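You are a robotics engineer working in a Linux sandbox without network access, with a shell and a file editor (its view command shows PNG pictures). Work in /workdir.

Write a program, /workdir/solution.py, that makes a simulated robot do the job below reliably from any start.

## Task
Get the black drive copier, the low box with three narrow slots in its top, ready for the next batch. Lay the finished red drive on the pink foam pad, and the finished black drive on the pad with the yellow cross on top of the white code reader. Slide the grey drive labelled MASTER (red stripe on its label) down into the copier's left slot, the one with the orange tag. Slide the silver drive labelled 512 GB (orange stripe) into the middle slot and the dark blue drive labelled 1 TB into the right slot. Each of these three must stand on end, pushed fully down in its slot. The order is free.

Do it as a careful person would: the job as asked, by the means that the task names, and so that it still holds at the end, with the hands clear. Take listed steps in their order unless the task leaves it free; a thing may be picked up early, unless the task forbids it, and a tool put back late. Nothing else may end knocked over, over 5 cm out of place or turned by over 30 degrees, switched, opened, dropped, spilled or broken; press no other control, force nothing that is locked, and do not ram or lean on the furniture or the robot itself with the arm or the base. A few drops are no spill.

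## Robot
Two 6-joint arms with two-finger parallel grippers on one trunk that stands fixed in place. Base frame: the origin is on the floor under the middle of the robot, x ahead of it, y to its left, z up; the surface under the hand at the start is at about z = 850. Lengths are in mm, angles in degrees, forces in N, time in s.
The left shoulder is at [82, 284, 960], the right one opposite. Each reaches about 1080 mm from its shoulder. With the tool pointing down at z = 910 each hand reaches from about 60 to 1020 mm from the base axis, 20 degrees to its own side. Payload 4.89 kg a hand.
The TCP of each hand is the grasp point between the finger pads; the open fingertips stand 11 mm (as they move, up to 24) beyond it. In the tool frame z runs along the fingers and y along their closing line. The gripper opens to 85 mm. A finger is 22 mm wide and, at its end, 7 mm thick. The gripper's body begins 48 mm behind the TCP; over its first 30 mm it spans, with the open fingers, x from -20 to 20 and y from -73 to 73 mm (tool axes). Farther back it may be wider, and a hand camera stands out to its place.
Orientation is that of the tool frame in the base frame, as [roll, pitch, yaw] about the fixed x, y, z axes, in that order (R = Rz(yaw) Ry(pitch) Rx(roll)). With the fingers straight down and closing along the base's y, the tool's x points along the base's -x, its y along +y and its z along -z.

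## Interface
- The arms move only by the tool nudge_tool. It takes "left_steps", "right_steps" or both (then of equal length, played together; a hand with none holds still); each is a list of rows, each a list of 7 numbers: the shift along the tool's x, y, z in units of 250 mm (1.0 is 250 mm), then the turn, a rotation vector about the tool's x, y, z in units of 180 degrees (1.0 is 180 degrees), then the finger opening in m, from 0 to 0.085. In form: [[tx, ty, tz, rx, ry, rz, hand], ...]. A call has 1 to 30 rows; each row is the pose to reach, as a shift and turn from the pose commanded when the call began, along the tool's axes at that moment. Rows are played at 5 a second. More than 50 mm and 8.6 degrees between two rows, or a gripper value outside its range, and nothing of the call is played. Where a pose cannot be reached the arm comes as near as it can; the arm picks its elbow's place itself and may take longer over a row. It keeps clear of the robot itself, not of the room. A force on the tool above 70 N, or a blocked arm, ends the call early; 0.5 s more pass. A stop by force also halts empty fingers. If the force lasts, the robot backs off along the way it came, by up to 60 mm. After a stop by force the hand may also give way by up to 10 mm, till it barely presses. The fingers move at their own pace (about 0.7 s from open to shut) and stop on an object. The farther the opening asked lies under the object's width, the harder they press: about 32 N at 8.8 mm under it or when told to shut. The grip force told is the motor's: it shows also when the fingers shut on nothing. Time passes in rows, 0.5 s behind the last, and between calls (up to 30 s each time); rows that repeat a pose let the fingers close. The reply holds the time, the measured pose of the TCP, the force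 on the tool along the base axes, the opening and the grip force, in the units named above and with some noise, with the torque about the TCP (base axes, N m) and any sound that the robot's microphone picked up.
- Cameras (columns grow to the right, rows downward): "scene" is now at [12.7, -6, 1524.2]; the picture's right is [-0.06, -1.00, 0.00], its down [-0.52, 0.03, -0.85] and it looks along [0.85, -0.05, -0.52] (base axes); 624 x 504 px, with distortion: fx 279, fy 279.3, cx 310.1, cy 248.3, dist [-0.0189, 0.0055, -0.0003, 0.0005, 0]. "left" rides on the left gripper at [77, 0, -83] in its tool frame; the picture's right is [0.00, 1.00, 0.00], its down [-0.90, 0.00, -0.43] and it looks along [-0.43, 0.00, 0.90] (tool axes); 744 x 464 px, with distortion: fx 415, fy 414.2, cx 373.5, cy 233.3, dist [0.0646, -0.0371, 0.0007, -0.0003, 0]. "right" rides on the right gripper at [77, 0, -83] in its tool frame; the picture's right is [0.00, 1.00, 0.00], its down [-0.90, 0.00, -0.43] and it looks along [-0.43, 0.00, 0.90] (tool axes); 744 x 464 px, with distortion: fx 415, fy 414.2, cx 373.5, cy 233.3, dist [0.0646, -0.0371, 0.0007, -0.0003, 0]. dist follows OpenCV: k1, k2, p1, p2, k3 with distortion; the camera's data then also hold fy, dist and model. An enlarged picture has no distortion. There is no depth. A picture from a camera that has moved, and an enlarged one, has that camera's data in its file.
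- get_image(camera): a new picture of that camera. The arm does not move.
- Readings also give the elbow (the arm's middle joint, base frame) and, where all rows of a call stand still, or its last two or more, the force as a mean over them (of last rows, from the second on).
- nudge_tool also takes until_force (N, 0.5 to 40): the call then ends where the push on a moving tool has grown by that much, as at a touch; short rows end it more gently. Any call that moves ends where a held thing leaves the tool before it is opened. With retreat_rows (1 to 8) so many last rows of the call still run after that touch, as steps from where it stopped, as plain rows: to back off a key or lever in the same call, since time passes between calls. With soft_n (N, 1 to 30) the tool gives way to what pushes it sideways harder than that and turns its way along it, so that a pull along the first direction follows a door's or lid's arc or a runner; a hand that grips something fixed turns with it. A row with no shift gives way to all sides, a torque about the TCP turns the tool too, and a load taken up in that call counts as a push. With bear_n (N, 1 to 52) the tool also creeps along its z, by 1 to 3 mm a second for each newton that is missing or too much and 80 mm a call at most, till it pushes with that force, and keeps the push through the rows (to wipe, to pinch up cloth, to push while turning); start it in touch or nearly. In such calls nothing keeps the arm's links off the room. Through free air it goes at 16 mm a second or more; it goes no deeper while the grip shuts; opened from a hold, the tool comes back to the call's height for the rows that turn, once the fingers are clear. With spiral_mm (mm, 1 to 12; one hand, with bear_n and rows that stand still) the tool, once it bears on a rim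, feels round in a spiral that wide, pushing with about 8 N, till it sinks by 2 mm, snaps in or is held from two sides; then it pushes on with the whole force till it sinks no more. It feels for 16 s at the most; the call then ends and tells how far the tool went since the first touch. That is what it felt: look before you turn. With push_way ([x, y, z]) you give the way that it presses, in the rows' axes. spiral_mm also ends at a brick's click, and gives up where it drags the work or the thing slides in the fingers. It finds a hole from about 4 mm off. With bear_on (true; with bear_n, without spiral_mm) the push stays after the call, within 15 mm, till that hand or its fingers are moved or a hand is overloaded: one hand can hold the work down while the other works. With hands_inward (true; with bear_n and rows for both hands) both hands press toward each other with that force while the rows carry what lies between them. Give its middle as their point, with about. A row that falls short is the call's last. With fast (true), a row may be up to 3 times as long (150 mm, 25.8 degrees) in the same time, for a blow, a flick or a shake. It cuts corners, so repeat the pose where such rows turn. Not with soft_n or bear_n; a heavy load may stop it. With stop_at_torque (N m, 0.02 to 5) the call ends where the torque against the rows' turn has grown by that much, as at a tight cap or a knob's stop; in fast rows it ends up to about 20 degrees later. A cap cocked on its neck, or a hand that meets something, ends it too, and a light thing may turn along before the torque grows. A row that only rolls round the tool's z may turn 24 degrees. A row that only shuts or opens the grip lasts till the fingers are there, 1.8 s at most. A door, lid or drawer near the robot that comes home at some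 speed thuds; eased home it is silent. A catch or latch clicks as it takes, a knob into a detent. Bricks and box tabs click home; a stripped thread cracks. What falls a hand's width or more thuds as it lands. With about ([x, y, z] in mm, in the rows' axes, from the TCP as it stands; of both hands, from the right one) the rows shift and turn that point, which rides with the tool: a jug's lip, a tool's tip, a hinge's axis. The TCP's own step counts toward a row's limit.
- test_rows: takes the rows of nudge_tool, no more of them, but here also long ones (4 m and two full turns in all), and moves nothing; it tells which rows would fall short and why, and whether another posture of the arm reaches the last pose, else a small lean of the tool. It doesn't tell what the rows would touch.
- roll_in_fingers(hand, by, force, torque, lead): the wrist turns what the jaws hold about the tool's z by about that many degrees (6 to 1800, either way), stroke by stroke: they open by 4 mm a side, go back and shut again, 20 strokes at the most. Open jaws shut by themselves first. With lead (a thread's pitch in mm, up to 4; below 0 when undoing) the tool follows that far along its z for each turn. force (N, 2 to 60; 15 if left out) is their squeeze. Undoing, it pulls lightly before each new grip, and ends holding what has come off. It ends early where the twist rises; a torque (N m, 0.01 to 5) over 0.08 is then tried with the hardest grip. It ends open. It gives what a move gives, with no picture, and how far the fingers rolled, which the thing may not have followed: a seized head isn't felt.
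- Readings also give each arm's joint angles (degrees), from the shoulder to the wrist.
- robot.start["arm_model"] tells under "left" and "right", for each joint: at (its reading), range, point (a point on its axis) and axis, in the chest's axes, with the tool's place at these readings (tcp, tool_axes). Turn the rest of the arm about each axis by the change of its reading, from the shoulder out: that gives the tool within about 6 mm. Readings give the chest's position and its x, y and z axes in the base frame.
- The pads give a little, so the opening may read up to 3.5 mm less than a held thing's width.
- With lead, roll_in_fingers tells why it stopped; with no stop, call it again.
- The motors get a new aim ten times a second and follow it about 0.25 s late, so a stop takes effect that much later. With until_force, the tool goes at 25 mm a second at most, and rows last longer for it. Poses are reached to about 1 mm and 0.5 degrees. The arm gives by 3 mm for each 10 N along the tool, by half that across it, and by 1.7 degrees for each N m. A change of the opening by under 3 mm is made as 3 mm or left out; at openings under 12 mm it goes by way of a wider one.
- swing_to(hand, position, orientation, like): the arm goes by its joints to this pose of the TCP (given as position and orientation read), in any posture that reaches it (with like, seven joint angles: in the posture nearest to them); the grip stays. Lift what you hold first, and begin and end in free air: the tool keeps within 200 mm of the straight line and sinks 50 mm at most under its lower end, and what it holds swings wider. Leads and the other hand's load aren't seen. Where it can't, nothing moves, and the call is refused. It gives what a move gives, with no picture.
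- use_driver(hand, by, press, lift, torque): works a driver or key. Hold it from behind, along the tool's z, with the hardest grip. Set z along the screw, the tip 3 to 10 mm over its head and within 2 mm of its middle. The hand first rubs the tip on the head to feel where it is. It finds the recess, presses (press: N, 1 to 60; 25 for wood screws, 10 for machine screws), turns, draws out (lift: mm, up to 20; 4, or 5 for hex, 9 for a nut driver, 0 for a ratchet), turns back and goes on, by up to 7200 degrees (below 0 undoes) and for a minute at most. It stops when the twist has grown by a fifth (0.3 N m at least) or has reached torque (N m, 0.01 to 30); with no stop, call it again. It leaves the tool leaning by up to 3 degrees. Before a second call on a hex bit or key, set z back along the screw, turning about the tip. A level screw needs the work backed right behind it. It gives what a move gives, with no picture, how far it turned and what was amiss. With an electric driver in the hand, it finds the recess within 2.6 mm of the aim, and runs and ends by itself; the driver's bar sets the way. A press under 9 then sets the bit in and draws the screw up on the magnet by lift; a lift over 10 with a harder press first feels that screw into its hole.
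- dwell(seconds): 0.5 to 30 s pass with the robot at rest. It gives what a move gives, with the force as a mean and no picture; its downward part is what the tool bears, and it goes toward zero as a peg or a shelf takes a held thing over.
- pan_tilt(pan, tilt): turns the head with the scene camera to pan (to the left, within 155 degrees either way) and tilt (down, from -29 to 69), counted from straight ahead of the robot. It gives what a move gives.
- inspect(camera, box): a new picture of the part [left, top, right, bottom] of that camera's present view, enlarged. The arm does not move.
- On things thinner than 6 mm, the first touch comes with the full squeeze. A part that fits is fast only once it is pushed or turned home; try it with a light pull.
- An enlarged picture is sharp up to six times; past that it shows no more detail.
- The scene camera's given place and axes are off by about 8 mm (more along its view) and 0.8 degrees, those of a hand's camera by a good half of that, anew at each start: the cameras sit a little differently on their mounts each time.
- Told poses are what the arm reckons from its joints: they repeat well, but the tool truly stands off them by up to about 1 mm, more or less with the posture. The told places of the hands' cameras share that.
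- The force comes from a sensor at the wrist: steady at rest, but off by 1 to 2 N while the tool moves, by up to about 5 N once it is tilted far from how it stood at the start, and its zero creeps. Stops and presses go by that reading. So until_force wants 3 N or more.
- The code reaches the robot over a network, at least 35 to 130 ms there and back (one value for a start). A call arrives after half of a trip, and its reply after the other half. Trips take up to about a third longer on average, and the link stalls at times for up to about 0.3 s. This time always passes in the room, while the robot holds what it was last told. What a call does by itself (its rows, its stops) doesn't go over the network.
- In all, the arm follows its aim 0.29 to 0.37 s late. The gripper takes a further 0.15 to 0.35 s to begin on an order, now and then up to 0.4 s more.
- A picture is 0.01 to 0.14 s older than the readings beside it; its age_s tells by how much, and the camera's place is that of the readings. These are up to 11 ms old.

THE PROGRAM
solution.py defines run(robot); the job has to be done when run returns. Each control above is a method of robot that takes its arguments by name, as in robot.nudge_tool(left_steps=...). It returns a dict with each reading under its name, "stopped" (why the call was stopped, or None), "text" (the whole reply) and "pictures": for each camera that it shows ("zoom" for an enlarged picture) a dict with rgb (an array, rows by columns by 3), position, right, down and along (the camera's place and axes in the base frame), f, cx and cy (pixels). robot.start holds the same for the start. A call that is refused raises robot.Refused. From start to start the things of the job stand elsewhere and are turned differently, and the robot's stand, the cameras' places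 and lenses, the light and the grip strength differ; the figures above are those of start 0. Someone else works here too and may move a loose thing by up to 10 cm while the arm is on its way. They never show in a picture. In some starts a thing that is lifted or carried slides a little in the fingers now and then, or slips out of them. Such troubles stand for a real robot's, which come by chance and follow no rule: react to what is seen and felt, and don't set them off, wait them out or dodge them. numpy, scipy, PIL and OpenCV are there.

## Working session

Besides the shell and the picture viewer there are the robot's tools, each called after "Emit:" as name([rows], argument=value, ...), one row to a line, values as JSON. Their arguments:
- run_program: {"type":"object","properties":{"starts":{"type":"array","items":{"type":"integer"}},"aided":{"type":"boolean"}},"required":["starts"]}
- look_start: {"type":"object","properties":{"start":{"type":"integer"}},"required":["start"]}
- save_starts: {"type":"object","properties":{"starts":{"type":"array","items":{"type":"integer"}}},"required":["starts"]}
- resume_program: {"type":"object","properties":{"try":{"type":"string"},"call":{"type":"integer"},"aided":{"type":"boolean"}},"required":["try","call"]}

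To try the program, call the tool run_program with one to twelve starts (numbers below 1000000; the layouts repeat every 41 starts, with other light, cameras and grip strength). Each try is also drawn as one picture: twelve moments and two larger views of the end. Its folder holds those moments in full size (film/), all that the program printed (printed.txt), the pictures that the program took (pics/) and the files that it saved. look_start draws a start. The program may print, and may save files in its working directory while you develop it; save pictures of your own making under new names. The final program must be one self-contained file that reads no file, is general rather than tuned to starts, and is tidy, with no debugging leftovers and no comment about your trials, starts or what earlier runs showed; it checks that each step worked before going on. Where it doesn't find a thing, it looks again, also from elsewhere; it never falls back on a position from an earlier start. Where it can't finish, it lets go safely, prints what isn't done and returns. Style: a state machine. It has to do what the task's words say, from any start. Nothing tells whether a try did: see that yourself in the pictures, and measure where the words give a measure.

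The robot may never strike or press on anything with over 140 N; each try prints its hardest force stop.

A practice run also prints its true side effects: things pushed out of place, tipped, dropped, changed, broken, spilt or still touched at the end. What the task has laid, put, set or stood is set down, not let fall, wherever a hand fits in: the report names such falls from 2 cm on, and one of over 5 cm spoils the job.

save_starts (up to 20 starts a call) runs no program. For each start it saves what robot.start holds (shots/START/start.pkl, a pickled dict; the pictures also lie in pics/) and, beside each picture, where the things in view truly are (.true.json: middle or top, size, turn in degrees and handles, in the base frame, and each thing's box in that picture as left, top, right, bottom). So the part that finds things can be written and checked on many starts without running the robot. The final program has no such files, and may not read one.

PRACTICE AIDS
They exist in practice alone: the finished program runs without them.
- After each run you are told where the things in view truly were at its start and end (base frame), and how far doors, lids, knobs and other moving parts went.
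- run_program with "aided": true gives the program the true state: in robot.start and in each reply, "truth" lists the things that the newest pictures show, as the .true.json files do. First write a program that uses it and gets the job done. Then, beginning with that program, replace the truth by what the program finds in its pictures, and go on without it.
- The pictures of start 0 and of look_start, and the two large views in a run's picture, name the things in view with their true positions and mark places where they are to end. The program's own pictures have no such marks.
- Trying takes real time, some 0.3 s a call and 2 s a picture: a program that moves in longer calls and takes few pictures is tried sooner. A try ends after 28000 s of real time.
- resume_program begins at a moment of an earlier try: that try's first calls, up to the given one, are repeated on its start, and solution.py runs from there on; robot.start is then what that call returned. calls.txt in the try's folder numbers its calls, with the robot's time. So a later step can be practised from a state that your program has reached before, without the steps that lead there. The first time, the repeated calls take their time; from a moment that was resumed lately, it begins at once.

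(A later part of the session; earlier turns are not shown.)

```bash
cd /workdir; cat > dev/st.py <<'E'
import sys,re
for d in sys.argv[1:]:
    L=open(d+'/log.txt').read().split('\n'); out=[]; cur=None
    for l in L:
        if l.startswith('STATE:'):
            _,s,n,_,t=l.split()
            if s=='choose': continue
            if n!=cur: out.append(f'\n  {n}@{t}:'); cur=n
            out.append({'examine':'e','grasp':'g','lay':'L','insert':'I'}.get(s,s.upper()))
        elif l and not l.startswith(' '): out.append('<'+l[:70]+'>')
        elif 'inhand change' in l:
            v=[abs(float(x)) for x in re.findall(r'-?\d+\.\d*(?:e[-+]\d+)?',l)]
            if max(v)>3: out.append('~%.0fmm%.0f°'%(max(v[:3]),max(v[3:])))
        elif l.startswith('    plan right'): out.append('RIGHT')
    print(d,' '.join(out))
E
python3 dev/st.py runs/014_*; for d in runs/014_*; do grep -h -e adjust -e 'bench {' $d/log.txt | cut -c1-330; done
```

```text
runs/014_start1 
  None@0: SURVEY 
  red@26.8: e g L 
  black@57.7: e g L 
  silver@86.2: e g L e g I SEARCH e g L e g L e g L e g L e g L e g L e g L e g L e g L e g L e g L e g L 
  blue@358.5: e g L e g I SEARCH e g L e g I SEARCH e g L e g I 
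  master@547.6: e g L e g I SEARCH e g L e g I CHECK <Not in place: silver>
runs/014_start2 
  None@0: SURVEY 
  red@25.4: e g L 
  black@56.4: e g L 
  silver@84.4: e g L e g I 
  blue@143.3: e g L e g I 
  master@198.5: e g L e g I CHECK <All five drives are in place.>
runs/014_start21 
  None@0: SURVEY 
  red@27.3: e g L 
  black@60.4: e g L 
  silver@90.4: e g L e g I 
  blue@149.9: e g L e g I 
  master@208.2: e g L e g I CHECK <All five drives are in place.>
runs/014_start3 
  None@0: SURVEY 
  red@27.7: e g L 
  black@60.0: e g L 
  silver@88.4: e g L e g I 
  blue@149.4: e g L <LAY (blue): the drive left the fingers> RECOVER SEARCH e g L e g I 
  master@229.7: e g L <LAY (master): the drive left the fingers> RECOVER SEARCH e g L e g I <INSERT (master): the drive left the fingers> RECOVER SEARCH e g I ~3mm4° <INSERT (master): the drive does not enter its slot> RECOVER L e g I CHECK <All five drives are in place.>
runs/014_start9 
  None@0: SURVEY 
  red@28.3: e g L 
  black@59.9: e g L 
  silver@88.4: e g e g I PRESS e PRESS e PRESS e PRESS e PRESS e PRESS e PRESS e PRESS e PRESS e PRESS e PRESS e PRESS e PRESS 
  blue@320.9: e DRAG e g L e g I PRESS e PRESS e PRESS e PRESS e PRESS e PRESS e PRESS e PRESS e PRESS e PRESS e PRESS e PRESS 
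  master@558.1: e g L e g I PRESS e PRESS e PRESS e PRESS e PRESS e PRESS e PRESS e PRESS e PRESS e PRESS e PRESS e PRESS e PRESS CHECK <Not in place: silver, blue, master>
    adjust [-0.35, 2.47, 1.19, 0.1, -0.27, -0.23] secs 0.3 {'silver': 'err [-0.6 -0.5 -1.3] t', 'blue': 'err [-0.6  0.  -0.8] t', 'red': 'err [ 0.5 -0.2 -1.6] t', 'black': 'err [ 0.2 -0.5 -1.6] t'}
    adjust [0.11, 3.63, -13.19, -1.12, -0.65, 0.97] secs 0.0 {'silver': 'err [-0.6 -0.5 -1.3] t', 'blue': 'err [-0.6  0.  -0.8] t', 'red': 'err [ 0.5 -0.2 -1.6] t', 'black': 'err [ 0.2 -0.5 -1.6] t'}
    bench {'copier': '[841.2  83.1 930. ] yaw -2.1 tilt 0.0', 'reader': '[ 654.6 -325.   912. ] yaw -2.5 tilt 0.0', 'red': '[840.5  82.8 933.4] yaw -92.4 tilt 0.3', 'black': '[836.2 -27.5 933.4] yaw -92.4 tilt 0.3', 'silver': '[668.4 202.5 853.7] yaw -16.2 tilt 0.8', 'blue': '[577.4 100.  854.2] yaw -15.4 tilt 0.1', 'master': '[
    adjust [1.83, 0.01, 4.37, -0.34, 0.19, 0.15] secs 0.4 {'silver': 'err [ 0.3 -0.2 -0.1] t', 'blue': 'err [ 0.5  0.3 -0.2] t', 'red': 'err [ 0.4 -0.5 -0.4] t', 'black': 'err [ 0.8 -0.7 -0.7] t'}
    adjust [-0.49, -4.77, 9.91, 0.07, -1.02, -0.12] secs 0.0 {'silver': 'err [ 0.3 -0.2 -0.1] t', 'blue': 'err [ 0.5  0.3 -0.2] t', 'red': 'err [ 0.4 -0.5 -0.4] t', 'black': 'err [ 0.8 -0.7 -0.7] t'}
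    bench {'copier': '[786.5  85.6 930. ] yaw 1.7 tilt 0.0', 'reader': '[ 629.1 -334.4  912. ] yaw 0.5 tilt 0.0', 'red': '[786.4  85.5 934.6] yaw -88.3 tilt 0.4', 'black': '[789.8 -24.7 934.3] yaw -88.4 tilt 0.1', 'silver': '[600.3 201.8 854.9] yaw -23.4 tilt 0.9', 'blue': '[547.5  89.3 854.8] yaw -173.6 tilt 0.3', 'master': '[5
    adjust [0.48, 0.01, -2.4, -0.54, -0.38, 0.21] secs 0.7 {'silver': 'err [0.2 0.  0.2] tyaw', 'blue': 'err [0.4 0.4 0.6] tyaw', 'master': 'err [-0.3 -0.1  0.2] t', 'red': 'err [-0.  -0.4  0.6] t', 'black': 'err [-0.3  0.3  0.7] t'}
    adjust [0.63, 2.92, 7.35, 0.21, -0.69, 0.13] secs 0.1 {'silver': 'err [0.2 0.  0.2] tyaw', 'blue': 'err [0.4 0.4 0.6] tyaw', 'master': 'err [-0.3 -0.1  0.2] t', 'red': 'err [-0.  -0.4  0.6] t', 'black': 'err [-0.3  0.3  0.7] t'}
    bench {'copier': '[834.  -17.5 930. ] yaw -5.3 tilt 0.0', 'reader': '[ 628.6 -415.3  912. ] yaw -6.1 tilt 0.0', 'red': '[834.  -17.4 935.6] yaw -95.3 tilt 0.4', 'black': '[ 823.7 -126.7  935.7] yaw -95.4 tilt 0.2', 'silver': '[651.2 120.  855.2] yaw -6.3 tilt 0.6', 'blue': '[654.4   4.4 855.6] yaw -39.8 tilt 0.3', 'master': 
    adjust [2.04, 0.6, -0.39, -0.03, 0.16, -0.05] secs 0.7 {'silver': 'err [-0.   0.1  0.7] t', 'master': 'err [ 0.4  6.  -9.8] t', 'red': 'err [-0.5 -0.2  0.2] t', 'black': 'err [ 0.5 -1.1  0. ] t'}
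    adjust [8.32, 3.09, -5.11, -0.04, 0.74, -0.86] secs 0.0 {'silver': 'err [-0.   0.1  0.7] t', 'master': 'err [ 0.4  6.  -9.8] t', 'red': 'err [-0.5 -0.2  0.2] t', 'black': 'err [ 0.5 -1.1  0. ] t'}
    bench {'copier': '[825.7 131.1 930. ] yaw 4.6 tilt 0.0', 'reader': '[ 690.1 -297.6  912. ] yaw 3.1 tilt 0.0', 'red': '[825.5 130.8 935.2] yaw -85.5 tilt 0.7', 'black': '[834.5  20.9 935. ] yaw -85.4 tilt 0.3', 'silver': '[622.  236.1 855.7] yaw 3.4 tilt 1.0', 'blue': '[606.3 116.  856.6] yaw 142.6 tilt 0.1', 'master': '[582.
    adjust [2.49, -3.44, -1.73, -0.12, 0.17, 0.01] secs 0.5 {'silver': 'err [2.4 0.1 1.6] tyaw', 'blue': 'err [ 0.5 -1.   3.3] t', 'master': 'err [0.4 0.3 5.2] tyaw', 'red': 'err [0.3 0.8 2.7] tyaw', 'black': 'err [-1.6  0.4  4.3] t'}
    adjust [11.03, -12.31, -5.16, -0.36, -0.9, -0.31] secs 0.0 {'silver': 'err [2.4 0.1 1.6] tyaw', 'blue': 'err [ 0.5 -1.   3.3] t', 'master': 'err [0.4 0.3 5.2] tyaw', 'red': 'err [0.3 0.8 2.7] tyaw', 'black': 'err [-1.6  0.4  4.3] t'}
    bench {'copier': '[809.2 133.  930. ] yaw 5.0 tilt 0.0', 'reader': '[ 682.5 -296.5  912. ] yaw 4.1 tilt 0.0', 'red': '[809.3 132.8 937.7] yaw -85.0 tilt 0.3', 'black': '[817.4  23.4 939.3] yaw -84.2 tilt 1.3', 'silver': '[551.4 240.1 856.6] yaw -166.3 tilt 18.3', 'blue': '[618.5  96.  858.3] yaw 5.5 tilt 0.1', 'master': '[54
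```

```bash
cd /workdir && head -75 runs/014_start9/log.txt | grep -v -e None$ -e get_image | cut -c1-150; awk '/STATE: insert silver/{p=1} p' runs/014_start1/log.txt | head -75 | cut -c1-170
```

```text
STATE: survey None t 0
 #1 t3.0 l n11 [379.6, 462.3, 1200.2] [-179.9, 0.1, -180.0] F[0.5, -0.5, 0.1] g85.1/0.1  
 #2 t6.7 r n15 [380.5, -461.5, 1199.5] [179.9, 0.1, 179.9] F[0.1, -0.2, 0.5] g85.1/0.1  
 #3 pan_tilt {'pan': 0, 'tilt': 44}
 #5 inspect {'camera': 'scene', 'box': [126, 108, 495, 406]}
 #6 inspect {'camera': 'scene', 'box': [185, 167, 289, 251]}
 #7 inspect {'camera': 'scene', 'box': [354, 192, 469, 285]}
 #8 inspect {'camera': 'scene', 'box': [128, 169, 339, 339]}
    label red [811.6 127.9 928.8] yaw -85.2 tilt 0.5 like 0.90 sup 1.00 err [ 2.6 -4.1 -6.2] tyaw -85.0 ttilt 0
    label black [820.4  17.9 928.8] yaw -85.3 tilt 0.7 like 0.94 sup 0.95 err [ 1.4 -5.1 -6.2] tyaw -85.0 ttilt 0
    label silver [552.5 238.5 848. ] yaw -167.6 tilt 0.1 like 0.91 sup 1.00 err [ 3.5 -1.5 -7. ] tyaw -167.0 ttilt 0
    label blue [619.6  93.9 848.9] yaw 5.2 tilt 0.4 like 0.94 sup 1.00 err [ 1.6 -3.1 -6.1] tyaw 6.0 ttilt 0
    label master [544.4 358.4 850.8] yaw 152.7 tilt 0.2 like 0.94 sup 0.90 err [ 2.4 -2.6 -4.2] tyaw 153.0 ttilt 0
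 #9 t15.9 l n11 [595.1, 207.1, 1021.6] [-179.9, -10.3, 134.9] F[0.1, 0.2, -0.1] g85.1/0.0  
    label silver [549.7 235.1 857.6] yaw -167.4 tilt 1.6 like 0.89 sup 1.00 err [ 0.7 -4.9  2.6] tyaw -167.0 ttilt 0
    label blue [618.3  91.4 857.4] yaw 5.5 tilt 0.2 like 0.96 sup 1.00 err [ 0.3 -5.6  2.4] tyaw 6.0 ttilt 0
 #11 t19.8 l n14 [593.9, 255.7, 1022.8] [-179.9, -10.0, -129.7] F[0.5, 0.6, -0.1] g85.1/0.1  
    label silver [553.5 241.8 857.7] yaw -167.4 tilt 1.3 like 0.84 sup 1.00 err [4.5 1.8 2.7] tyaw -167.0 ttilt 0
    label master [547.1 361.8 858.7] yaw 152.7 tilt 0.6 like 0.84 sup 0.97 err [5.1 0.8 3.7] tyaw 153.0 ttilt 0
 #13 t22.8 l n9 [621.9, 229.8, 918.8] [179.9, -14.9, 179.7] F[0.4, 0.3, 0.5] g85.1/0.1  
    label silver [554.7 237.  855.4] yaw -166.0 tilt 18.0 like 0.78 sup 0.62 err [ 5.7 -3.   0.4] tyaw -167.0 ttilt 0
 #15 t25.6 l n8 [752.5, 142.9, 1092.7] [179.9, 14.9, -159.9] F[0.4, 0.4, -0.9] g85.1/0.0  
    label red [813.1 130.7 938.8] yaw -85.1 tilt 0.4 like 0.94 sup 1.00 err [ 4.1 -1.3  3.8] tyaw -85.0 ttilt 0
    label black [822.3  21.  939.2] yaw -85.1 tilt 0.1 like 0.97 sup 1.00 err [ 3.3 -2.   4.2] tyaw -85.0 ttilt 0
 #17 t28.3 l n8 [762.8, 164.3, 1038.4] [-179.9, 25.1, 160.2] F[0.9, 0.8, -0.2] g85.1/0.1  
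    label red [816.5 127.6 934.1] yaw -84.7 tilt 2.0 like 0.89 sup 0.92 err [ 7.5 -4.4 -0.9] tyaw -85.0 ttilt 0
    label black [823.9  12.8 936.4] yaw -83.8 tilt 1.6 like 0.89 sup 0.97 err [  4.9 -10.2   1.4] tyaw -85.0 ttilt 0
    adjust [2.49, -3.44, -1.73, -0.12, 0.17, 0.01] secs 0.5 {'silver': 'err [2.4 0.1 1.6] tyaw', 'blue': 'err [ 0.5 -1.   3.3] t', 'master': 'err [0.4
    adjust [11.03, -12.31, -5.16, -0.36, -0.9, -0.31] secs 0.0 {'silver': 'err [2.4 0.1 1.6] tyaw', 'blue': 'err [ 0.5 -1.   3.3] t', 'master': 'err [
    bench {'copier': '[809.2 133.  930. ] yaw 5.0 tilt 0.0', 'reader': '[ 682.5 -296.5  912. ] yaw 4.1 tilt 0.0', 'red': '[809.3 132.8 937.7] yaw -85.
STATE: choose None t 28.3
STATE: examine red t 28.3
 #19 t31.2 l n6 [807.1, 132.8, 1040.4] [-179.9, 15.0, 179.9] F[0.5, 0.8, -0.2] g85.1/0.1  
    label red [808.9 132.9 938.5] yaw -85.0 tilt 0.5 like 0.96 sup 1.00 err [-0.1  0.9  3.5] tyaw -85.0 ttilt 0
    plan left [ 0.   0.  11.6 -0.   0.   0. ] 81 foam [ 0.   0.  17.2] yaw 0.0 tilt 0.0 cpu 0.3
STATE: grasp red t 31.2
 #21 t35.7 l n16 [809.0, 132.6, 984.7] [179.9, 0.0, -85.2] F[0.8, 0.2, 0.3] g81.2/0.1  
    label red [808.8 132.5 938.5] yaw -85.1 tilt 0.7 like 0.95 sup 1.00 err [-0.2  0.5  3.5] tyaw -85.0 ttilt 0
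 #23 t37.2 l n2 [809.0, 133.0, 977.6] [179.9, 0.5, -85.2] F[0.7, 0.4, 0.3] g81.2/0.1  
 #24 t39.4 l n7 [809.1, 132.3, 950.3] [-179.6, 0.4, -84.7] F[0.5, -0.4, 0.2] g81.2/0.0 {'until_force': 6} 
 #25 t40.8 l n1 [809.1, 132.4, 950.5] [-179.5, 0.4, -84.7] F[0.5, -0.1, 0.2] g70.0/32.4  
 #26 t42.1 l n3 [808.6, 132.4, 965.1] [-179.5, 0.4, -84.7] F[0.6, 0.4, -1.0] g70.0/32.8  
STATE: insert silver t 125.5
 #79 t130.3 l n20 [827.0, 83.6, 1024.3] [-179.6, 45.1, 179.9] F[-2.0, -0.6, 2.1] g69.9/23.1  
 #80 get_image {'camera': 'left'}
    find other [ 841.8   83.8 1004. ] yaw -112.8 tilt 90.0 like 0.80 sup 1.00 err [-0.2 -0.2 -1. ] tyaw -156.0 ttilt 90
    inhand change [ 0.4 -0.4  0.2  0.1  0.2 -0.1]
    find slot [838.   83.7 931.1] yaw -2.3 tilt 0.2 like 0.83 sup 0.95 err [  -6.  -109.3   41.1] tyaw -92.0 ttilt None
 #81 t131.5 l n2 [823.5, 82.3, 1014.9] [-179.6, 45.1, 179.9] F[-1.4, -0.3, 2.6] g69.9/23.0  
 #82 get_image {'camera': 'left'}
    find other [838.3  82.5 994.9] yaw -131.7 tilt 89.9 like 0.80 sup 0.97 err [ 0.3  0.5 -1.1] tyaw -168.0 ttilt 90
    inhand change [-0.2 -0.   0.   0.  -0.  -0. ]
    find slot [837.3  83.8 931.5] yaw -2.4 tilt 0.1 like 0.72 sup 0.95 
 #83 t132.8 l n2 [822.6, 84.3, 1006.9] [-179.6, 45.1, 179.4] F[-1.5, -0.4, 2.2] g69.9/22.4  
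 #84 t135.3 l n14 [822.5, 84.0, 999.0] [-179.7, 45.6, 179.7] F[-1.5, -0.7, 2.8] g69.9/23.0 {'until_force': 12} stopped in row 10 (left hand): touch
 #85 t139.8 l n19 [822.7, 83.9, 957.6] [-180.0, 46.2, 179.6] F[1.7, -0.1, 22.6] g69.9/22.9 {'until_force': 22} 
 #86 t140.7 l n1 [822.7, 83.9, 957.6] [-180.0, 46.0, 179.6] F[-0.6, -0.5, 3.5] g69.9/22.9  
 #87 t142.0 l n1 [822.7, 83.8, 957.6] [-180.0, 46.0, 179.6] F[-1.2, -0.7, 2.6] g80.2/0.0  
 #88 t143.4 l n4 [790.2, 84.3, 987.8] [-180.0, 46.0, 179.6] F[-1.4, -0.5, 2.2] g80.2/0.1  
 #89 get_image {'camera': 'left'}
    label silver None
 #90 t145.0 l n4 [808.8, 84.9, 1036.3] [179.7, 30.1, 177.4] F[-1.1, -0.8, 1.1] g85.1/0.1  
 #91 get_image {'camera': 'left'}
    label silver None
STATE: search silver t 145.0
 #92 t149.1 l n16 [377.6, 460.7, 1198.1] [-180.0, 0.3, -179.9] F[0.1, -0.6, -0.1] g85.1/0.1  
 #93 inspect {'camera': 'scene', 'box': [211, 143, 359, 263]}
    label silver [851.9  79.9 949.2] yaw 110.4 tilt 85.2 like 0.57 sup 0.71 err [-34.1  -3.1  14.2] tyaw 179.0 ttilt 0
 #94 inspect {'camera': 'scene', 'box': [235, 146, 339, 230]}
    label silver [850.7  79.7 949. ] yaw 121.2 tilt 83.3 like 0.60 sup 0.71 err [-35.3  -3.3  14. ] tyaw 179.0 ttilt 0
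STATE: choose silver t 149.1
STATE: examine silver t 149.1
 #95 t153.6 l n17 [829.8, 87.1, 1049.0] [179.8, 26.5, 162.3] F[-1.4, 0.0, 1.1] g85.1/0.1  
 #96 get_image {'camera': 'left'}
    label silver None
    label silver None
    label silver [876.4  85.9 943.4] yaw 177.0 tilt 13.1 like 0.79 sup 0.69 err [-9.6  2.9  8.4] tyaw 179.0 ttilt 0
    label silver [876.6  82.7 931.9] yaw 173.7 tilt 17.1 like 0.78 sup 0.67 err [-9.4 -0.3 -3.1] tyaw 179.0 ttilt 0
    label silver [885.2  82.9 932.8] yaw 178.3 tilt 2.9 like 0.85 sup 0.90 err [-0.8 -0.1 -2.2] tyaw 179.0 ttilt 0
    label silver [891.4  77.2 922.8] yaw 172.6 tilt 36.5 like 0.68 sup 0.62 err [  5.4  -5.8 -12.2] tyaw 179.0 ttilt 0
    label silver [887.6  83.3 934.4] yaw 179.9 tilt 3.6 like 0.80 sup 0.97 err [ 1.6  0.3 -0.6] tyaw 179.0 ttilt 0
    label silver None
    label silver [883.7  87.1 948.7] yaw -175.8 tilt 23.2 like 0.63 sup 0.59 err [-2.3  4.1 13.7] tyaw 179.0 ttilt 0
    label silver None
    plan left [15.   0.  11.6 -0.   0.   0. ] 81 copier [-330.  -120.   -75.2] yaw 180.0 tilt 0.0 cpu 2.6
STATE: grasp silver t 153.6
 #97 t158.3 l n7 [872.0, 83.2, 979.7] [179.8, 3.5, 179.9] F[-0.5, -0.4, 0.5] g81.3/0.2  
 #98 get_image {'camera': 'left'}
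    label silver [886.1  83.4 933.5] yaw 179.1 tilt 0.4 like 0.85 sup 1.00 err [ 0.1  0.4 -1.5] tyaw 179.0 ttilt 0
 #99 t159.7 l n2 [871.4, 83.6, 973.7] [179.8, 0.1, 178.9] F[-0.3, -0.1, 0.1] g81.3/0.1  
 #100 t161.8 l n7 [871.0, 83.5, 945.3] [-179.7, 0.1, 179.5] F[0.2, -0.1, 0.6] g81.3/0.1 {'until_force': 6} 
 #101 t163.1 l n1 [870.8, 84.0, 946.3] [-179.8, 0.1, 179.5] F[-0.9, 1.3, 2.8] g69.9/22.9  
 #102 t164.6 l n4 [870.7, 83.3, 964.2] [-179.7, 0.1, 179.5] F[-0.1, 0.2, -0.7] g69.9/22.8  
 #103 get_image {'camera': 'left'}
    find other [884.4  83.3 951.6] yaw 178.6 tilt 2.9 like 0.78 sup 0.82 err [-1.6  0.3 -1.4] tyaw 179.0 ttilt 0
    inhand change [ 1.6 -0.1  0.2  0.6 -2.7 -0.4]
STATE: lay silver t 164.6
 #104 t169.8 l n22 [492.6, -22.7, 886.4] [179.5, 2.5, 178.5] F[-0.7, -0.3, 0.1] g69.9/22.4  
 #105 get_image {'camera': 'left'}
    find other [507.1 -22.7 874.4] yaw 177.8 tilt 0.6 like 0.67 sup 0.59 err [-0.9  0.3 -0.6] tyaw 178.0 ttilt 3
    find other [506.3 -23.6 868.9] yaw 176.5 tilt 8.6 like 0.67 sup 0.62 err [-1.7 -0.6 -6.1] tyaw 178.0 ttilt 3
    find other [508.5 -22.7 875. ] yaw 178.3 tilt 3.2 like 0.69 sup 0.59 err [ 0.5  0.3 -0. ] tyaw 178.0 ttilt 3
    find other None
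    find other None
    inhand change [-0.  0.  0.  0.  0. -0.]
 #106 t172.4 l n11 [492.9, -24.2, 868.0] [179.5, 3.0, 178.5] F[-0.5, -0.5, -0.3] g69.9/22.6 {'until_force': 5} stopped in row 9 (left hand): touch
 #107 t173.5 l n1 [492.7, -23.9, 868.9] [179.5, 3.0, 178.5] F[-0.7, -0.1, 0.1] g80.2/0.2  
 #108 t175.0 l n4 [490.4, -24.5, 913.2] [179.5, 3.0, 178.5] F[0.1, -0.1, -0.1] g80.2/0.1  
 #109 get_image {'camera': 'left'}
    label silver [508.1 -24.6 854.2] yaw 178.3 tilt 1.1 like 0.83 sup 1.00 err [ 0.1 -0.6 -0.8] tyaw 178.0 ttilt 0
STATE: choose silver t 175.0
STATE: examine silver t 175.0
 #110 t176.7 l n4 [556.8, -24.7, 944.3] [-180.0, -15.3, 179.9] F[-0.3, 0.2, -0.7] g85.1/0.1  
 #111 get_image {'camera': 'left'}
    label silver [508.2 -24.2 853.8] yaw 178.4 tilt 1.1 like 0.91 sup 1.00 err [ 0.2 -0.2 -1.2] tyaw 178.0 ttilt 0
    plan left [ 0.   0.  11.6 -0.   0.   0. ] 81 copier [-330.  -120.   -75.2] yaw 180.0 tilt 0.0 cpu 0.3
STATE: grasp silver t 176.7
```

```bash
cd /workdir && ls && ls dev src runs && wc -l src/* && cat src/a_geometry.py
```

```text
dev
pics
runs
shots
solution.py
src
src_v1
start0
view
dev:
base.py
build.sh
cal0.py
cam.py
exp1.py
exp2.py
exp3.py
exp4.py
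lib.py
mock.py
mont.py
rel.py
st.py
summ.py
t_mock.py
t_reach.py
t_shots.py
t_skew.py
tail.py
x0.npy

runs:
003_start0
004_start0
005_start0
006_start0
007_start0
008_start0
009_start0
010_start0
011_start0
012_start0
013_start0
014_start1
014_start2
014_start21
014_start3
014_start9

src:
a_geometry.py
b_vision.py
c_arm.py
d_job.py
   92 src/a_geometry.py
  407 src/b_vision.py
  247 src/c_arm.py
  622 src/d_job.py
 1368 total
"""Get the drive copier ready for the next batch.

The two finished drives are lifted off the copier and laid on their pads. Each new drive
is turned on the bench until its connector faces the robot, taken with the hand leaning
45 degrees, swung upright and slid into its slot. Lengths are in mm, angles in degrees,
and a pose is a 4 x 4 matrix in the base frame unless it is said to be in another.
"""
import functools
import itertools
from dataclasses import dataclass
from enum import Enum, auto

import cv2
import numpy as np
from scipy.optimize import least_squares, minimize
from scipy.spatial import ConvexHull
from scipy.spatial.transform import Rotation

BENCH_TOP = 850.0
COPIER_TOP = BENCH_TOP + 80
READER_TOP = BENCH_TOP + 62
DRIVE = np.array([100.0, 70.0, 9.5])    # its x points to the connector, its z out of the label
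FOAM = np.array([108.0, 73.0, 25.0])
SLOT_DEPTH = 40.0
SLOT_OFFSET = {"silver": 0.0, "blue": -110.0, "master": 110.0}    # left of the middle slot
FINISHED = ("red", "black")
DRIVES = FINISHED + tuple(SLOT_OFFSET)


# ---------------------------------------------------------------- geometry

inverse = np.linalg.inv
norm = np.linalg.norm


def shift(x=0.0, y=0.0, z=0.0):
    pose = np.eye(4)
    pose[:3, 3] = x, y, z
    return pose


def turn(axes, angles):
    pose = np.eye(4)
    pose[:3, :3] = Rotation.from_euler(axes, angles, degrees=True).as_matrix()
    return pose


def from_vector(vector):
    """The pose given by a shift followed by a rotation vector."""
    pose = shift(*vector[:3])
    pose[:3, :3] = cv2.Rodrigues(np.radians(vector[3:]))[0]
    return pose


def to_vector(pose):
    return np.r_[pose[:3, 3], Rotation.from_matrix(pose[:3, :3]).as_rotvec(degrees=True)]


def apply(pose, points):
    return np.asarray(points, float) @ pose[:3, :3].T + pose[:3, 3]


def apart(first, second):
    """Distance and angle between two poses."""
    vector = to_vector(inverse(first) @ second)
    return norm(vector[:3]), norm(vector[3:])


def near(first, second, distance, angle):
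    return bool(np.all(np.array(apart(first, second)) <= (distance, angle)))


def yaw_of(pose):
    return np.degrees(np.arctan2(pose[1, 0], pose[0, 0]))


def corners(pose, size):
    return apply(pose, np.array(list(itertools.product((-0.5, 0.5), repeat=3))) * size)


def tilt_of(pose):
    return np.degrees(np.arccos(np.clip(pose[2, 2], -1, 1)))


def levelled(pose, height):
    return shift(*pose[:2, 3], height) @ turn("z", yaw_of(pose))


FLIPPED = turn("x", 180)
UPRIGHT = turn("ZY", [180, 90])    # a drive with its connector down and its label to the robot
```

```bash
cd /workdir && cat src/b_vision.py
```

```text
# ---------------------------------------------------------------- vision

def tones(rgb):
    """Log brightness and two log colour ratios: exposure and colour cast only offset them."""
    mix = np.array([[1 / 3, 1 / 3, 1 / 3], [1, -1, 0], [0, 1, -1]], np.float32)
    return np.log(np.asarray(rgb, np.float32) + 15) @ mix.T


def light(rgb):
    """Roughly linear light, in which a blurred edge keeps its place."""
    return (np.asarray(rgb, np.float32) / 255) ** 2


class View:
    """An undistorted picture. `mount` corrects the camera pose that the robot tells."""

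    def __init__(self, picture, mount):
        self.focal = picture["f"]
        self.lens = np.array([[self.focal, 0, picture["cx"]],
                              [0, picture.get("fy", self.focal), picture["cy"]], [0, 0, 1]])
        self.told = shift(*picture["position"])
        axes = np.column_stack([picture[key] for key in ("right", "down", "along")])
        self.told[:3, :3] = Rotation.from_matrix(axes).as_matrix()
        self.pose = self.told @ mount
        rgb = np.ascontiguousarray(picture["rgb"], np.uint8)
        self.size = rgb.shape[1::-1]
        distortion = np.array(picture.get("dist", np.zeros(5)), float)
        maps = cv2.initUndistortRectifyMap(self.lens, distortion, None, self.lens, self.size,
                                           cv2.CV_32FC1)
        self.rgb = cv2.remap(rgb, *maps, cv2.INTER_CUBIC, borderMode=cv2.BORDER_REPLICATE)
        self.tones, self.light = tones(self.rgb), light(self.rgb)

    def project(self, points):
        pixels = apply(inverse(self.pose), points) @ self.lens.T
        return pixels[..., :2] / np.maximum(pixels[..., 2:], 1.0)

    def shows(self, points):
        pixels = self.project(points)
        return np.all((pixels > 1) & (pixels < np.array(self.size) - 2), axis=-1)

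    def sample(self, image, grid):
        return cv2.remap(image, self.project(grid).astype(np.float32), None, cv2.INTER_LINEAR,
                         borderMode=cv2.BORDER_REPLICATE)

    def on_level(self, pixels, height):
        rays = np.c_[pixels, np.ones(len(pixels))] @ inverse(self.lens).T @ self.pose[:3, :3].T
        return self.pose[:3, 3] + rays * (height - self.pose[2, 3]) / rays[:, 2:]

    def facing(self, pose):
        """The cosine of the angle between a pose's z axis and the way to the camera."""
        camera = apply(inverse(pose), self.pose[:3, 3])
        return camera[2] / norm(camera)

    def pixel_size(self, pose):
        return max(apply(inverse(self.pose), pose[:3, 3])[2], 50.0) / self.focal

    def smoothed(self, pose, cell):
        return cv2.GaussianBlur(self.tones, (0, 0), max(0.3, 0.4 * cell / self.pixel_size(pose)))

    def rectified(self, image, plane, half, cell):
        """The image on the x-y plane of a pose, `half` cells to each side of its origin."""
        cells = np.array([[cell, 0, -cell * half[0]], [0, cell, -cell * half[1]], [0, 0, 1]])
        warp = self.lens @ (inverse(self.pose) @ plane)[:3, [0, 1, 3]] @ cells
        return cv2.warpPerspective(image, warp, (2 * half[0] + 1, 2 * half[1] + 1),
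                                   flags=cv2.INTER_LINEAR | cv2.WARP_INVERSE_MAP,
                                   borderMode=cv2.BORDER_REPLICATE)


class Pattern:
    """The look of a flat face that lies `height` above its thing's origin.

    `patches` are coloured rectangles (x0, x1, y0, y1, rgb), of which the first holds all
    others. `edges` are the lines (x0, y0, x1, y1) that are sharp enough to measure by.
    """

    def __init__(self, patches, edges, height=0.0):
        self.patches, self.height = patches, height
        x0, x1, y0, y1, _ = patches[0]
        self.middle = shift((x0 + x1) / 2, (y0 + y1) / 2, height)
        self.extent = np.array([x1 - x0, y1 - y0]) / 2
        self.templates = {cell: self._draw(cell) for cell in (1, 2)}
        points, ways = [], []
        for edge in edges:
            begin, end = np.c_[np.reshape(edge, (2, 2)), [height] * 2]
            count = max(1, round(norm(end - begin) / 8))
            points += [begin + (end - begin) * (k + 0.5) / count for k in range(count)]
            ways += [(end - begin) / norm(end - begin)] * count
        self.points, self.ways = np.array(points), np.array(ways)
        self.normals = np.cross(self.ways, [0, 0, 1])

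    def colour_at(self, points):
        rgb = np.zeros(points.shape[:-1] + (3,), np.float32) + self.patches[0][4]
        x, y = points[..., 0], points[..., 1]
        for x0, x1, y0, y1, colour in self.patches[1:]:
            rgb[(x >= x0) & (x < x1) & (y >= y0) & (y < y1)] = colour
        return rgb

    def _draw(self, cell):
        half = (self.extent // cell).astype(int)
        fine = [((np.arange(4 * (2 * n + 1)) - 1.5) / 4 - n) * cell for n in half]
        image = tones(self.colour_at(np.dstack(np.meshgrid(*fine)) + self.middle[:2, 3]))
        image = cv2.GaussianBlur(image, (0, 0), 2.0)
        return cv2.resize(image, None, fx=0.25, fy=0.25, interpolation=cv2.INTER_AREA)


def outline(x0, x1, y0, y1):
    return [(x0 + 1, y0, x1 - 1, y0), (x0 + 1, y1, x1 - 1, y1),
            (x0, y0 + 1, x0, y1 - 1), (x1, y0 + 1, x1, y1 - 1)]


PAPER = np.array([190, 186, 180])
STRIPE = {"master": (125, 42, 40), "silver": (175, 90, 42), "blue": (72, 48, 102),
          "red": (38, 85, 50), "black": (28, 105, 110)}
CASE = {"master": (70, 70, 70), "silver": (105, 105, 104), "blue": (18, 42, 85),
        "red": (105, 24, 22), "black": (20, 20, 20)}
TITLE_END = {"master": 13, "silver": 5, "blue": -10, "red": -8, "black": 8}


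def label_pattern(name, end):
    """A drive's labelled face, as far toward the connector as x = `end`."""
    stripe = np.array(STRIPE[name])
    patches = [(-44, end, -32, 32, CASE[name]), (-37, 37, -26, 26, PAPER),
               (-37, 37, 14.6, 26, stripe), (-33, 31, 17.8, 22.4, 0.6 * stripe + 0.4 * PAPER),
               (-33, TITLE_END[name], -2.5, 11, 0.42 * PAPER),
               (-33, -3, -21, -7, 0.88 * PAPER), (6, 32, -21, -7.5, 0.6 * PAPER)]
    edges = [(-36, y, min(36, end), y) for y in (-26, 14.6, 26)]
    edges += [(x, y0, x, y1) for x in (-37, 37) if x < end for y0, y1 in ((-25, 14), (16, 25))]
    return Pattern(patches, edges, DRIVE[2] / 2)


LABEL = {name: label_pattern(name, 44) for name in DRIVES}
LABEL_IN_SLOT = {name: label_pattern(name, 4) for name in SLOT_OFFSET}
HOUSING, HOLLOW, ORANGE, YELLOW = (62, 60, 62), (24, 24, 24), (205, 110, 45), (185, 145, 35)
MOUTH, TAG = (-6.75, 6.75, -37.4, 37.4), (-38.2, -21.8, -35, 35)
SLOT = Pattern([(-14, 14, -48, 48, HOUSING), (*MOUTH, HOLLOW)], outline(*MOUTH))
TAGGED_SLOT = Pattern([(-70, 30, -52, 56, HOUSING), (*MOUTH, HOLLOW), (*TAG, ORANGE),
                       (-35, -25, -29, 29, (210, 150, 105))], outline(*MOUTH) + outline(*TAG))
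CROSS = Pattern([(-44, 44, -44, 44, HOUSING), (-36, 36, -5.6, 5.6, YELLOW),
                 (-5.6, 5.6, -36, 36, YELLOW)],
                [edge for side in (-5.6, 5.6) for near_end, far_end in ((8, 35), (-8, -35))
                 for edge in ((near_end, side, far_end, side), (side, near_end, side, far_end))])

# How far a pose may be off its guess: along x, y, z, then about them.
LEVEL = (30, 30, 1.0, 0.3, 0.3, 20)
LOOSE = (30, 30, 15, 8, 8, 20)
FREE = (60, 60, 60, 20, 20, 20)


@dataclass
class Sighting:
    """A pattern found in one picture, with the camera's rays to its edges."""
    pattern: Pattern
    told: np.ndarray
    pose: np.ndarray
    rays: np.ndarray = None
    weights: np.ndarray = None
    likeness: float = 0.0
    support: float = 0.0

    @property
    def merit(self):
        return self.likeness + self.support

    def misfit(self, camera, pose):
        """How far, in weighted pixels, each ray passes from its edge."""
        seen = inverse(camera) @ pose
        planes = np.cross(apply(seen, self.pattern.points), self.pattern.ways @ seen[:3, :3].T)
        return self.weights * np.sum(planes * self.rays, axis=1) / norm(planes, axis=1)


def tempered(errors, scale):
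    """Residuals whose squares add up to a loss that outliers hardly sway."""
    return np.sign(errors) * np.sqrt(np.log1p((errors / scale) ** 2))


def matches(view, pattern, guess, reach, angles, cell):
    """The best fit of the template at each angle in the guess's plane, best first."""
    template = pattern.templates[cell]
    span = int(reach / cell)
    half = template.shape[1] // 2 + span, template.shape[0] // 2 + span
    image = view.smoothed(guess, cell)
    found = []
    for angle in angles:
        pose = guess @ turn("z", angle)
        patch = view.rectified(image, pose @ pattern.middle, half, cell)
        scores = cv2.matchTemplate(patch, template, cv2.TM_CCOEFF_NORMED)
        inside = view.rectified(np.pad(np.ones(np.array(image.shape[:2]) - 2, np.uint8), 1),
                                pose @ pattern.middle, (span, span), cell)
        _, score, _, spot = cv2.minMaxLoc(scores * inside)
        found.append((score, pose @ shift(*(np.array(spot) - span) * cell)))
    return sorted(found, key=lambda match: -match[0])


def trace_edges(view, sighting, reach, final):
    """Find each piece of edge within `reach` of where the sighting's pose puts it."""
    pattern = sighting.pattern
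    across = np.linspace(-1.5 * reach, 1.5 * reach, 37)
    lines = pattern.points[:, None] + across[:, None] * pattern.normals[:, None]
    sides = [pattern.colour_at(pattern.points + side * pattern.normals) for side in (1, -1)]
    image, convert = (view.light, light) if final else (view.tones, tones)
    change = convert(sides[0]) - convert(sides[1])
    profiles = np.mean([view.sample(image, apply(sighting.pose, lines + s * pattern.ways[:, None]))
                        for s in np.linspace(-3.5, 3.5, 15)], axis=0)
    signal = np.einsum("nkc,nc->nk", profiles, change / np.sum(change ** 2, axis=1)[:, None])
    if final:
        signal *= (light(sides).mean(axis=(0, 2)) / (profiles.mean(axis=(1, 2)) + 1e-3))[:, None]
    slope = np.abs(np.gradient(cv2.GaussianBlur(signal, (13, 1), 2.0), axis=1))
    peak = 6 + np.argmax((slope * np.exp(-0.3 * (across / reach) ** 2))[:, 6:-6], axis=1)
    before, at, after = (slope[np.arange(len(peak)), peak + k] for k in (-1, 0, 1))
    fraction = np.clip((after - before) / np.maximum(2 * (2 * at - before - after), 1e-9), -2, 2)
    offset = across[peak] + fraction * (across[1] - across[0])
    spots = apply(sighting.pose, pattern.points + offset[:, None] * pattern.normals)
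    rays = apply(inverse(view.pose), spots)
    sighting.rays = view.focal * rays / norm(rays, axis=1)[:, None]
    sighting.weights = np.minimum(at / 0.025, 1) * view.shows(spots) * (np.abs(offset) < reach)


def refine(view, pattern, pose, freedom):
    """Fit the pose to the pattern's edges and rate the result."""
    sighting = Sighting(pattern, view.told, pose)
    pixel = view.pixel_size(pose)
    change = np.zeros(6)
    for reach, final in ((3.5, False), (2.0, False), (1.0, True), (1.0, True)):
        trace_edges(view, sighting, max(reach, 2 * pixel), final)
        scale = 0.4 if final else max(0.6, 0.3 * reach / pixel)
        change = least_squares(
            lambda v: np.r_[tempered(sighting.misfit(view.pose, pose @ from_vector(v)), scale),
                            v / freedom], change, method="lm", max_nfev=100).x
        sighting.pose = pose @ from_vector(change)
    errors = np.abs(sighting.misfit(view.pose, sighting.pose))
    sighting.support = np.mean((sighting.weights > 0.3) & (errors < sighting.weights))
    sighting.likeness = matches(view, pattern, sighting.pose, 0, [0], 2)[0][0]
    return sighting


def sightings(view, pattern, guess, reach, swing, freedom):
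    """Yield the likely places of a pattern within `reach` and `swing` of a guess."""
    if view.facing(guess) < 0.05:
        return
    tried = []
    angles = np.arange(-(swing // 10) * 10, min(swing + 1, 180), 10)
    for score, pose in matches(view, pattern, guess, reach, angles, 2):
        if score < 0.4 or len(tried) == 3:
            return
        if not any(near(pose, other, 25, 45) for other in tried):
            tried.append(pose)
            pose = matches(view, pattern, pose, 4, range(-6, 7, 2), 1)[0][1]
            seen = refine(view, pattern, pose, freedom)
            if min(seen.likeness, seen.support) > 0.5 and seen.merit > 1.2:
                yield seen


def find(view, pattern, guess, reach, swing, freedom=LEVEL):
    return next(sightings(view, pattern, guess, reach, swing, freedom), None)


def owner(view, pose):
    """The drive that has the stripe and case colours seen at this pose."""
    def tint(*rows):
        grid = [[(x, y, DRIVE[2] / 2) for x in range(-33, 4, 2)] for y in rows]
        return np.median(view.sample(view.tones, apply(pose, grid)), axis=(0, 1))[1:]

    def agreement(name):
        known = (tones([STRIPE[name], CASE[name]]) - tones(PAPER))[:, 1:] * weights
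        return np.sum(known * seen) / (norm(known) * norm(seen) + 1e-6)

    weights = np.array([[1.0], [0.6]])
    seen = (np.array([tint(17, 20, 23.5), tint(-29, -31)]) - tint(-5, -12, -23)) * weights
    best = max(DRIVES, key=agreement)
    return best if agreement(best) > 0.85 else None


def find_label(view, name, guess, reach, swing=180, freedom=LOOSE, patterns=LABEL):
    return next((seen for seen in sightings(view, patterns[name], guess, reach, swing, freedom)
                 if owner(view, seen.pose) == name), None)


def find_tilted_label(view, name, point, reach):
    """A label within `reach` of a point, whichever way it faces."""
    planes = [shift(*point) @ turn("ZY", [heading, tilt])
              for tilt, step in ((0, 360), (20, 60), (42, 30), (66, 24), (90, 20))
              for heading in range(0, 360, step)]
    fits = [matches(view, LABEL[name], plane, reach, range(0, 360, 10), 2)[0]
            for plane in planes if view.facing(plane) > 0.25]
    found = [find_label(view, name, pose, 6, 0, FREE)
             for _, pose in sorted(fits, key=lambda fit: -fit[0])[:8]]
    return max(filter(None, found), key=lambda seen: seen.merit, default=None)


def find_back(view, name, point, reach):
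    """The pose of a level drive that lies on its label: a plain face within four edges."""
    cell = 2.5
    half_length, half_width = (DRIVE[:2] / 2 / cell).astype(int)
    border = half_length + 2
    half = int(reach / cell) + border
    face = shift(*point) @ shift(z=DRIVE[2] / 2)
    image = view.smoothed(face, cell)
    fits = []
    for angle in range(-90, 90, 3):
        patch = view.rectified(image, face @ turn("z", angle), (half, half), cell)
        along, across = (np.minimum(norm(np.gradient(patch, axis=axis), axis=2) / 0.08, 1)
                         for axis in (1, 0))
        ends = cv2.blur(along, (1, 2 * half_width - 3))
        sides = cv2.blur(across, (2 * half_length - 3, 1))
        rims = [np.roll(edge, sign * offset, axis) for sign in (1, -1)
                for edge, offset, axis in ((ends, half_length, 1), (sides, half_width, 0))]
        inner = 2 * half_length - 5, 2 * half_width - 5
        off_colour = norm((cv2.blur(patch, inner) - tones(CASE[name]))[..., 1:], axis=2)
        scores = ((np.min(rims, axis=0) + np.mean(rims, axis=0)) / 2
                  - cv2.blur(np.maximum(along, across), inner) - np.maximum(off_colour - 0.25, 0))
        _, score, _, spot = cv2.minMaxLoc(scores[border:-border, border:-border])
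        fits.append((score, turn("z", angle) @ shift(*(np.array(spot) + border - half) * cell)))
    score, pose = max(fits, key=lambda fit: fit[0])
    return shift(*point) @ pose @ FLIPPED if score > 0.35 else None


def adjust(leeway, seen, places, freedom=None):
    """Fit a camera's mount to sightings by name; with a freedom, fit the things' places too."""
    free = list(places) if freedom else []
    spread = np.concatenate([leeway] + [freedom] * len(free))

    def unpack(values):
        mount, *changes = (from_vector(vector) for vector in values.reshape(-1, 6))
        return mount, places | {name: places[name] @ change for name, change in zip(free, changes)}

    def errors(values):
        mount, poses = unpack(values)
        return np.concatenate([one.misfit(one.told @ mount, poses[name]) for name, one in seen])

    values = np.zeros(len(spread))
    for scale in (12, 4, 1.5):
        values = least_squares(lambda v: np.r_[tempered(errors(v), scale), v / spread], values).x
    return unpack(values)


def blob_outline(mask):
    """Points along the rim of the mask's largest patch, and that patch's area."""
    mask = cv2.morphologyEx(mask.astype(np.uint8), cv2.MORPH_OPEN, np.ones((7, 7), np.uint8))
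    rims, _ = cv2.findContours(mask, cv2.RETR_EXTERNAL, cv2.CHAIN_APPROX_NONE)
    if not rims:
        return None, 0.0
    rim = max(rims, key=cv2.contourArea)
    return rim[::max(1, len(rim) // 120), 0].astype(float), cv2.contourArea(rim)


def fit_box(view, rim, size, guess):
    """Shift and turn a level box till it encloses the rim; parts of it may be hidden."""
    def placed(values):
        return shift(*values[:2]) @ guess @ turn("z", values[2])

    def errors(values):
        pixels = view.project(corners(placed(values), size))
        sides = ConvexHull(pixels).equations
        outside = np.max(rim @ sides[:, :2].T + sides[:, 2], axis=1) * view.pixel_size(guess)
        return np.r_[np.where(outside > 0, outside / 2, np.tanh(outside / 2)), values / 30]

    fit = least_squares(errors, np.zeros(3), max_nfev=30)
    return fit.cost / len(rim), placed(fit.x)


def find_foam(view, last=None):
    """The pose of the pink pad; of two that fit equally, the one near its `last` pose."""
    _, redness, greenness = cv2.split(cv2.GaussianBlur(view.tones, (0, 0), 1.2))
    rim, area = blob_outline((redness > 0.18) & (redness < 0.75) & (greenness < 0.12)
                             & (view.rgb[..., 1] > 35))
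    if rim is None:
        return None
    middle = shift(*view.on_level(rim, BENCH_TOP + FOAM[2] / 2).mean(axis=0))
    if area * view.pixel_size(middle) ** 2 < 1500:
        return None
    cost, pose = min((fit_box(view, rim, FOAM - 1, middle @ turn("z", angle))
                      for angle in range(-60, 91, 30)), key=lambda fit: fit[0])
    if last is not None:
        other_cost, other = fit_box(view, rim, FOAM - 1, last)
        if other_cost < cost + 0.05:
            cost, pose = other_cost, other
    return pose if cost < 0.45 else None


def mat_share(view, points):
    """How many of these points show the bare green mat."""
    seen = view.sample(view.tones, np.reshape(points, (1, -1, 3)))[0]
    return np.mean((seen[:, 1] < -0.15) & (seen[:, 2] > -0.12))


class Head:
    """The scene camera."""

    def __init__(self, robot):
        self.robot = robot
        self.mount = np.eye(4)
        self.overview = robot.start["pictures"]["scene"]

    def turn_to(self, pan, tilt):
        self.robot.pan_tilt(pan=pan, tilt=tilt)
        self.overview = self.robot.get_image(camera="scene")["pictures"]["scene"]

    def look(self, point, size):
        """A picture enlarged to a box of this size about the point."""
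        whole = View(self.overview, self.mount)
        pixels, frame = whole.project(corners(shift(*point), size)), np.array(whole.size)
        half = frame / 2 * np.clip(np.max(np.ptp(pixels, axis=0) / frame), 1 / 6, 1)
        middle = np.clip((pixels.min(axis=0) + pixels.max(axis=0)) / 2, half, frame - half)
        box = np.r_[middle - half, middle + half].round().astype(int).tolist()
        return View(self.robot.inspect(camera="scene", box=box)["pictures"]["zoom"], self.mount)
```

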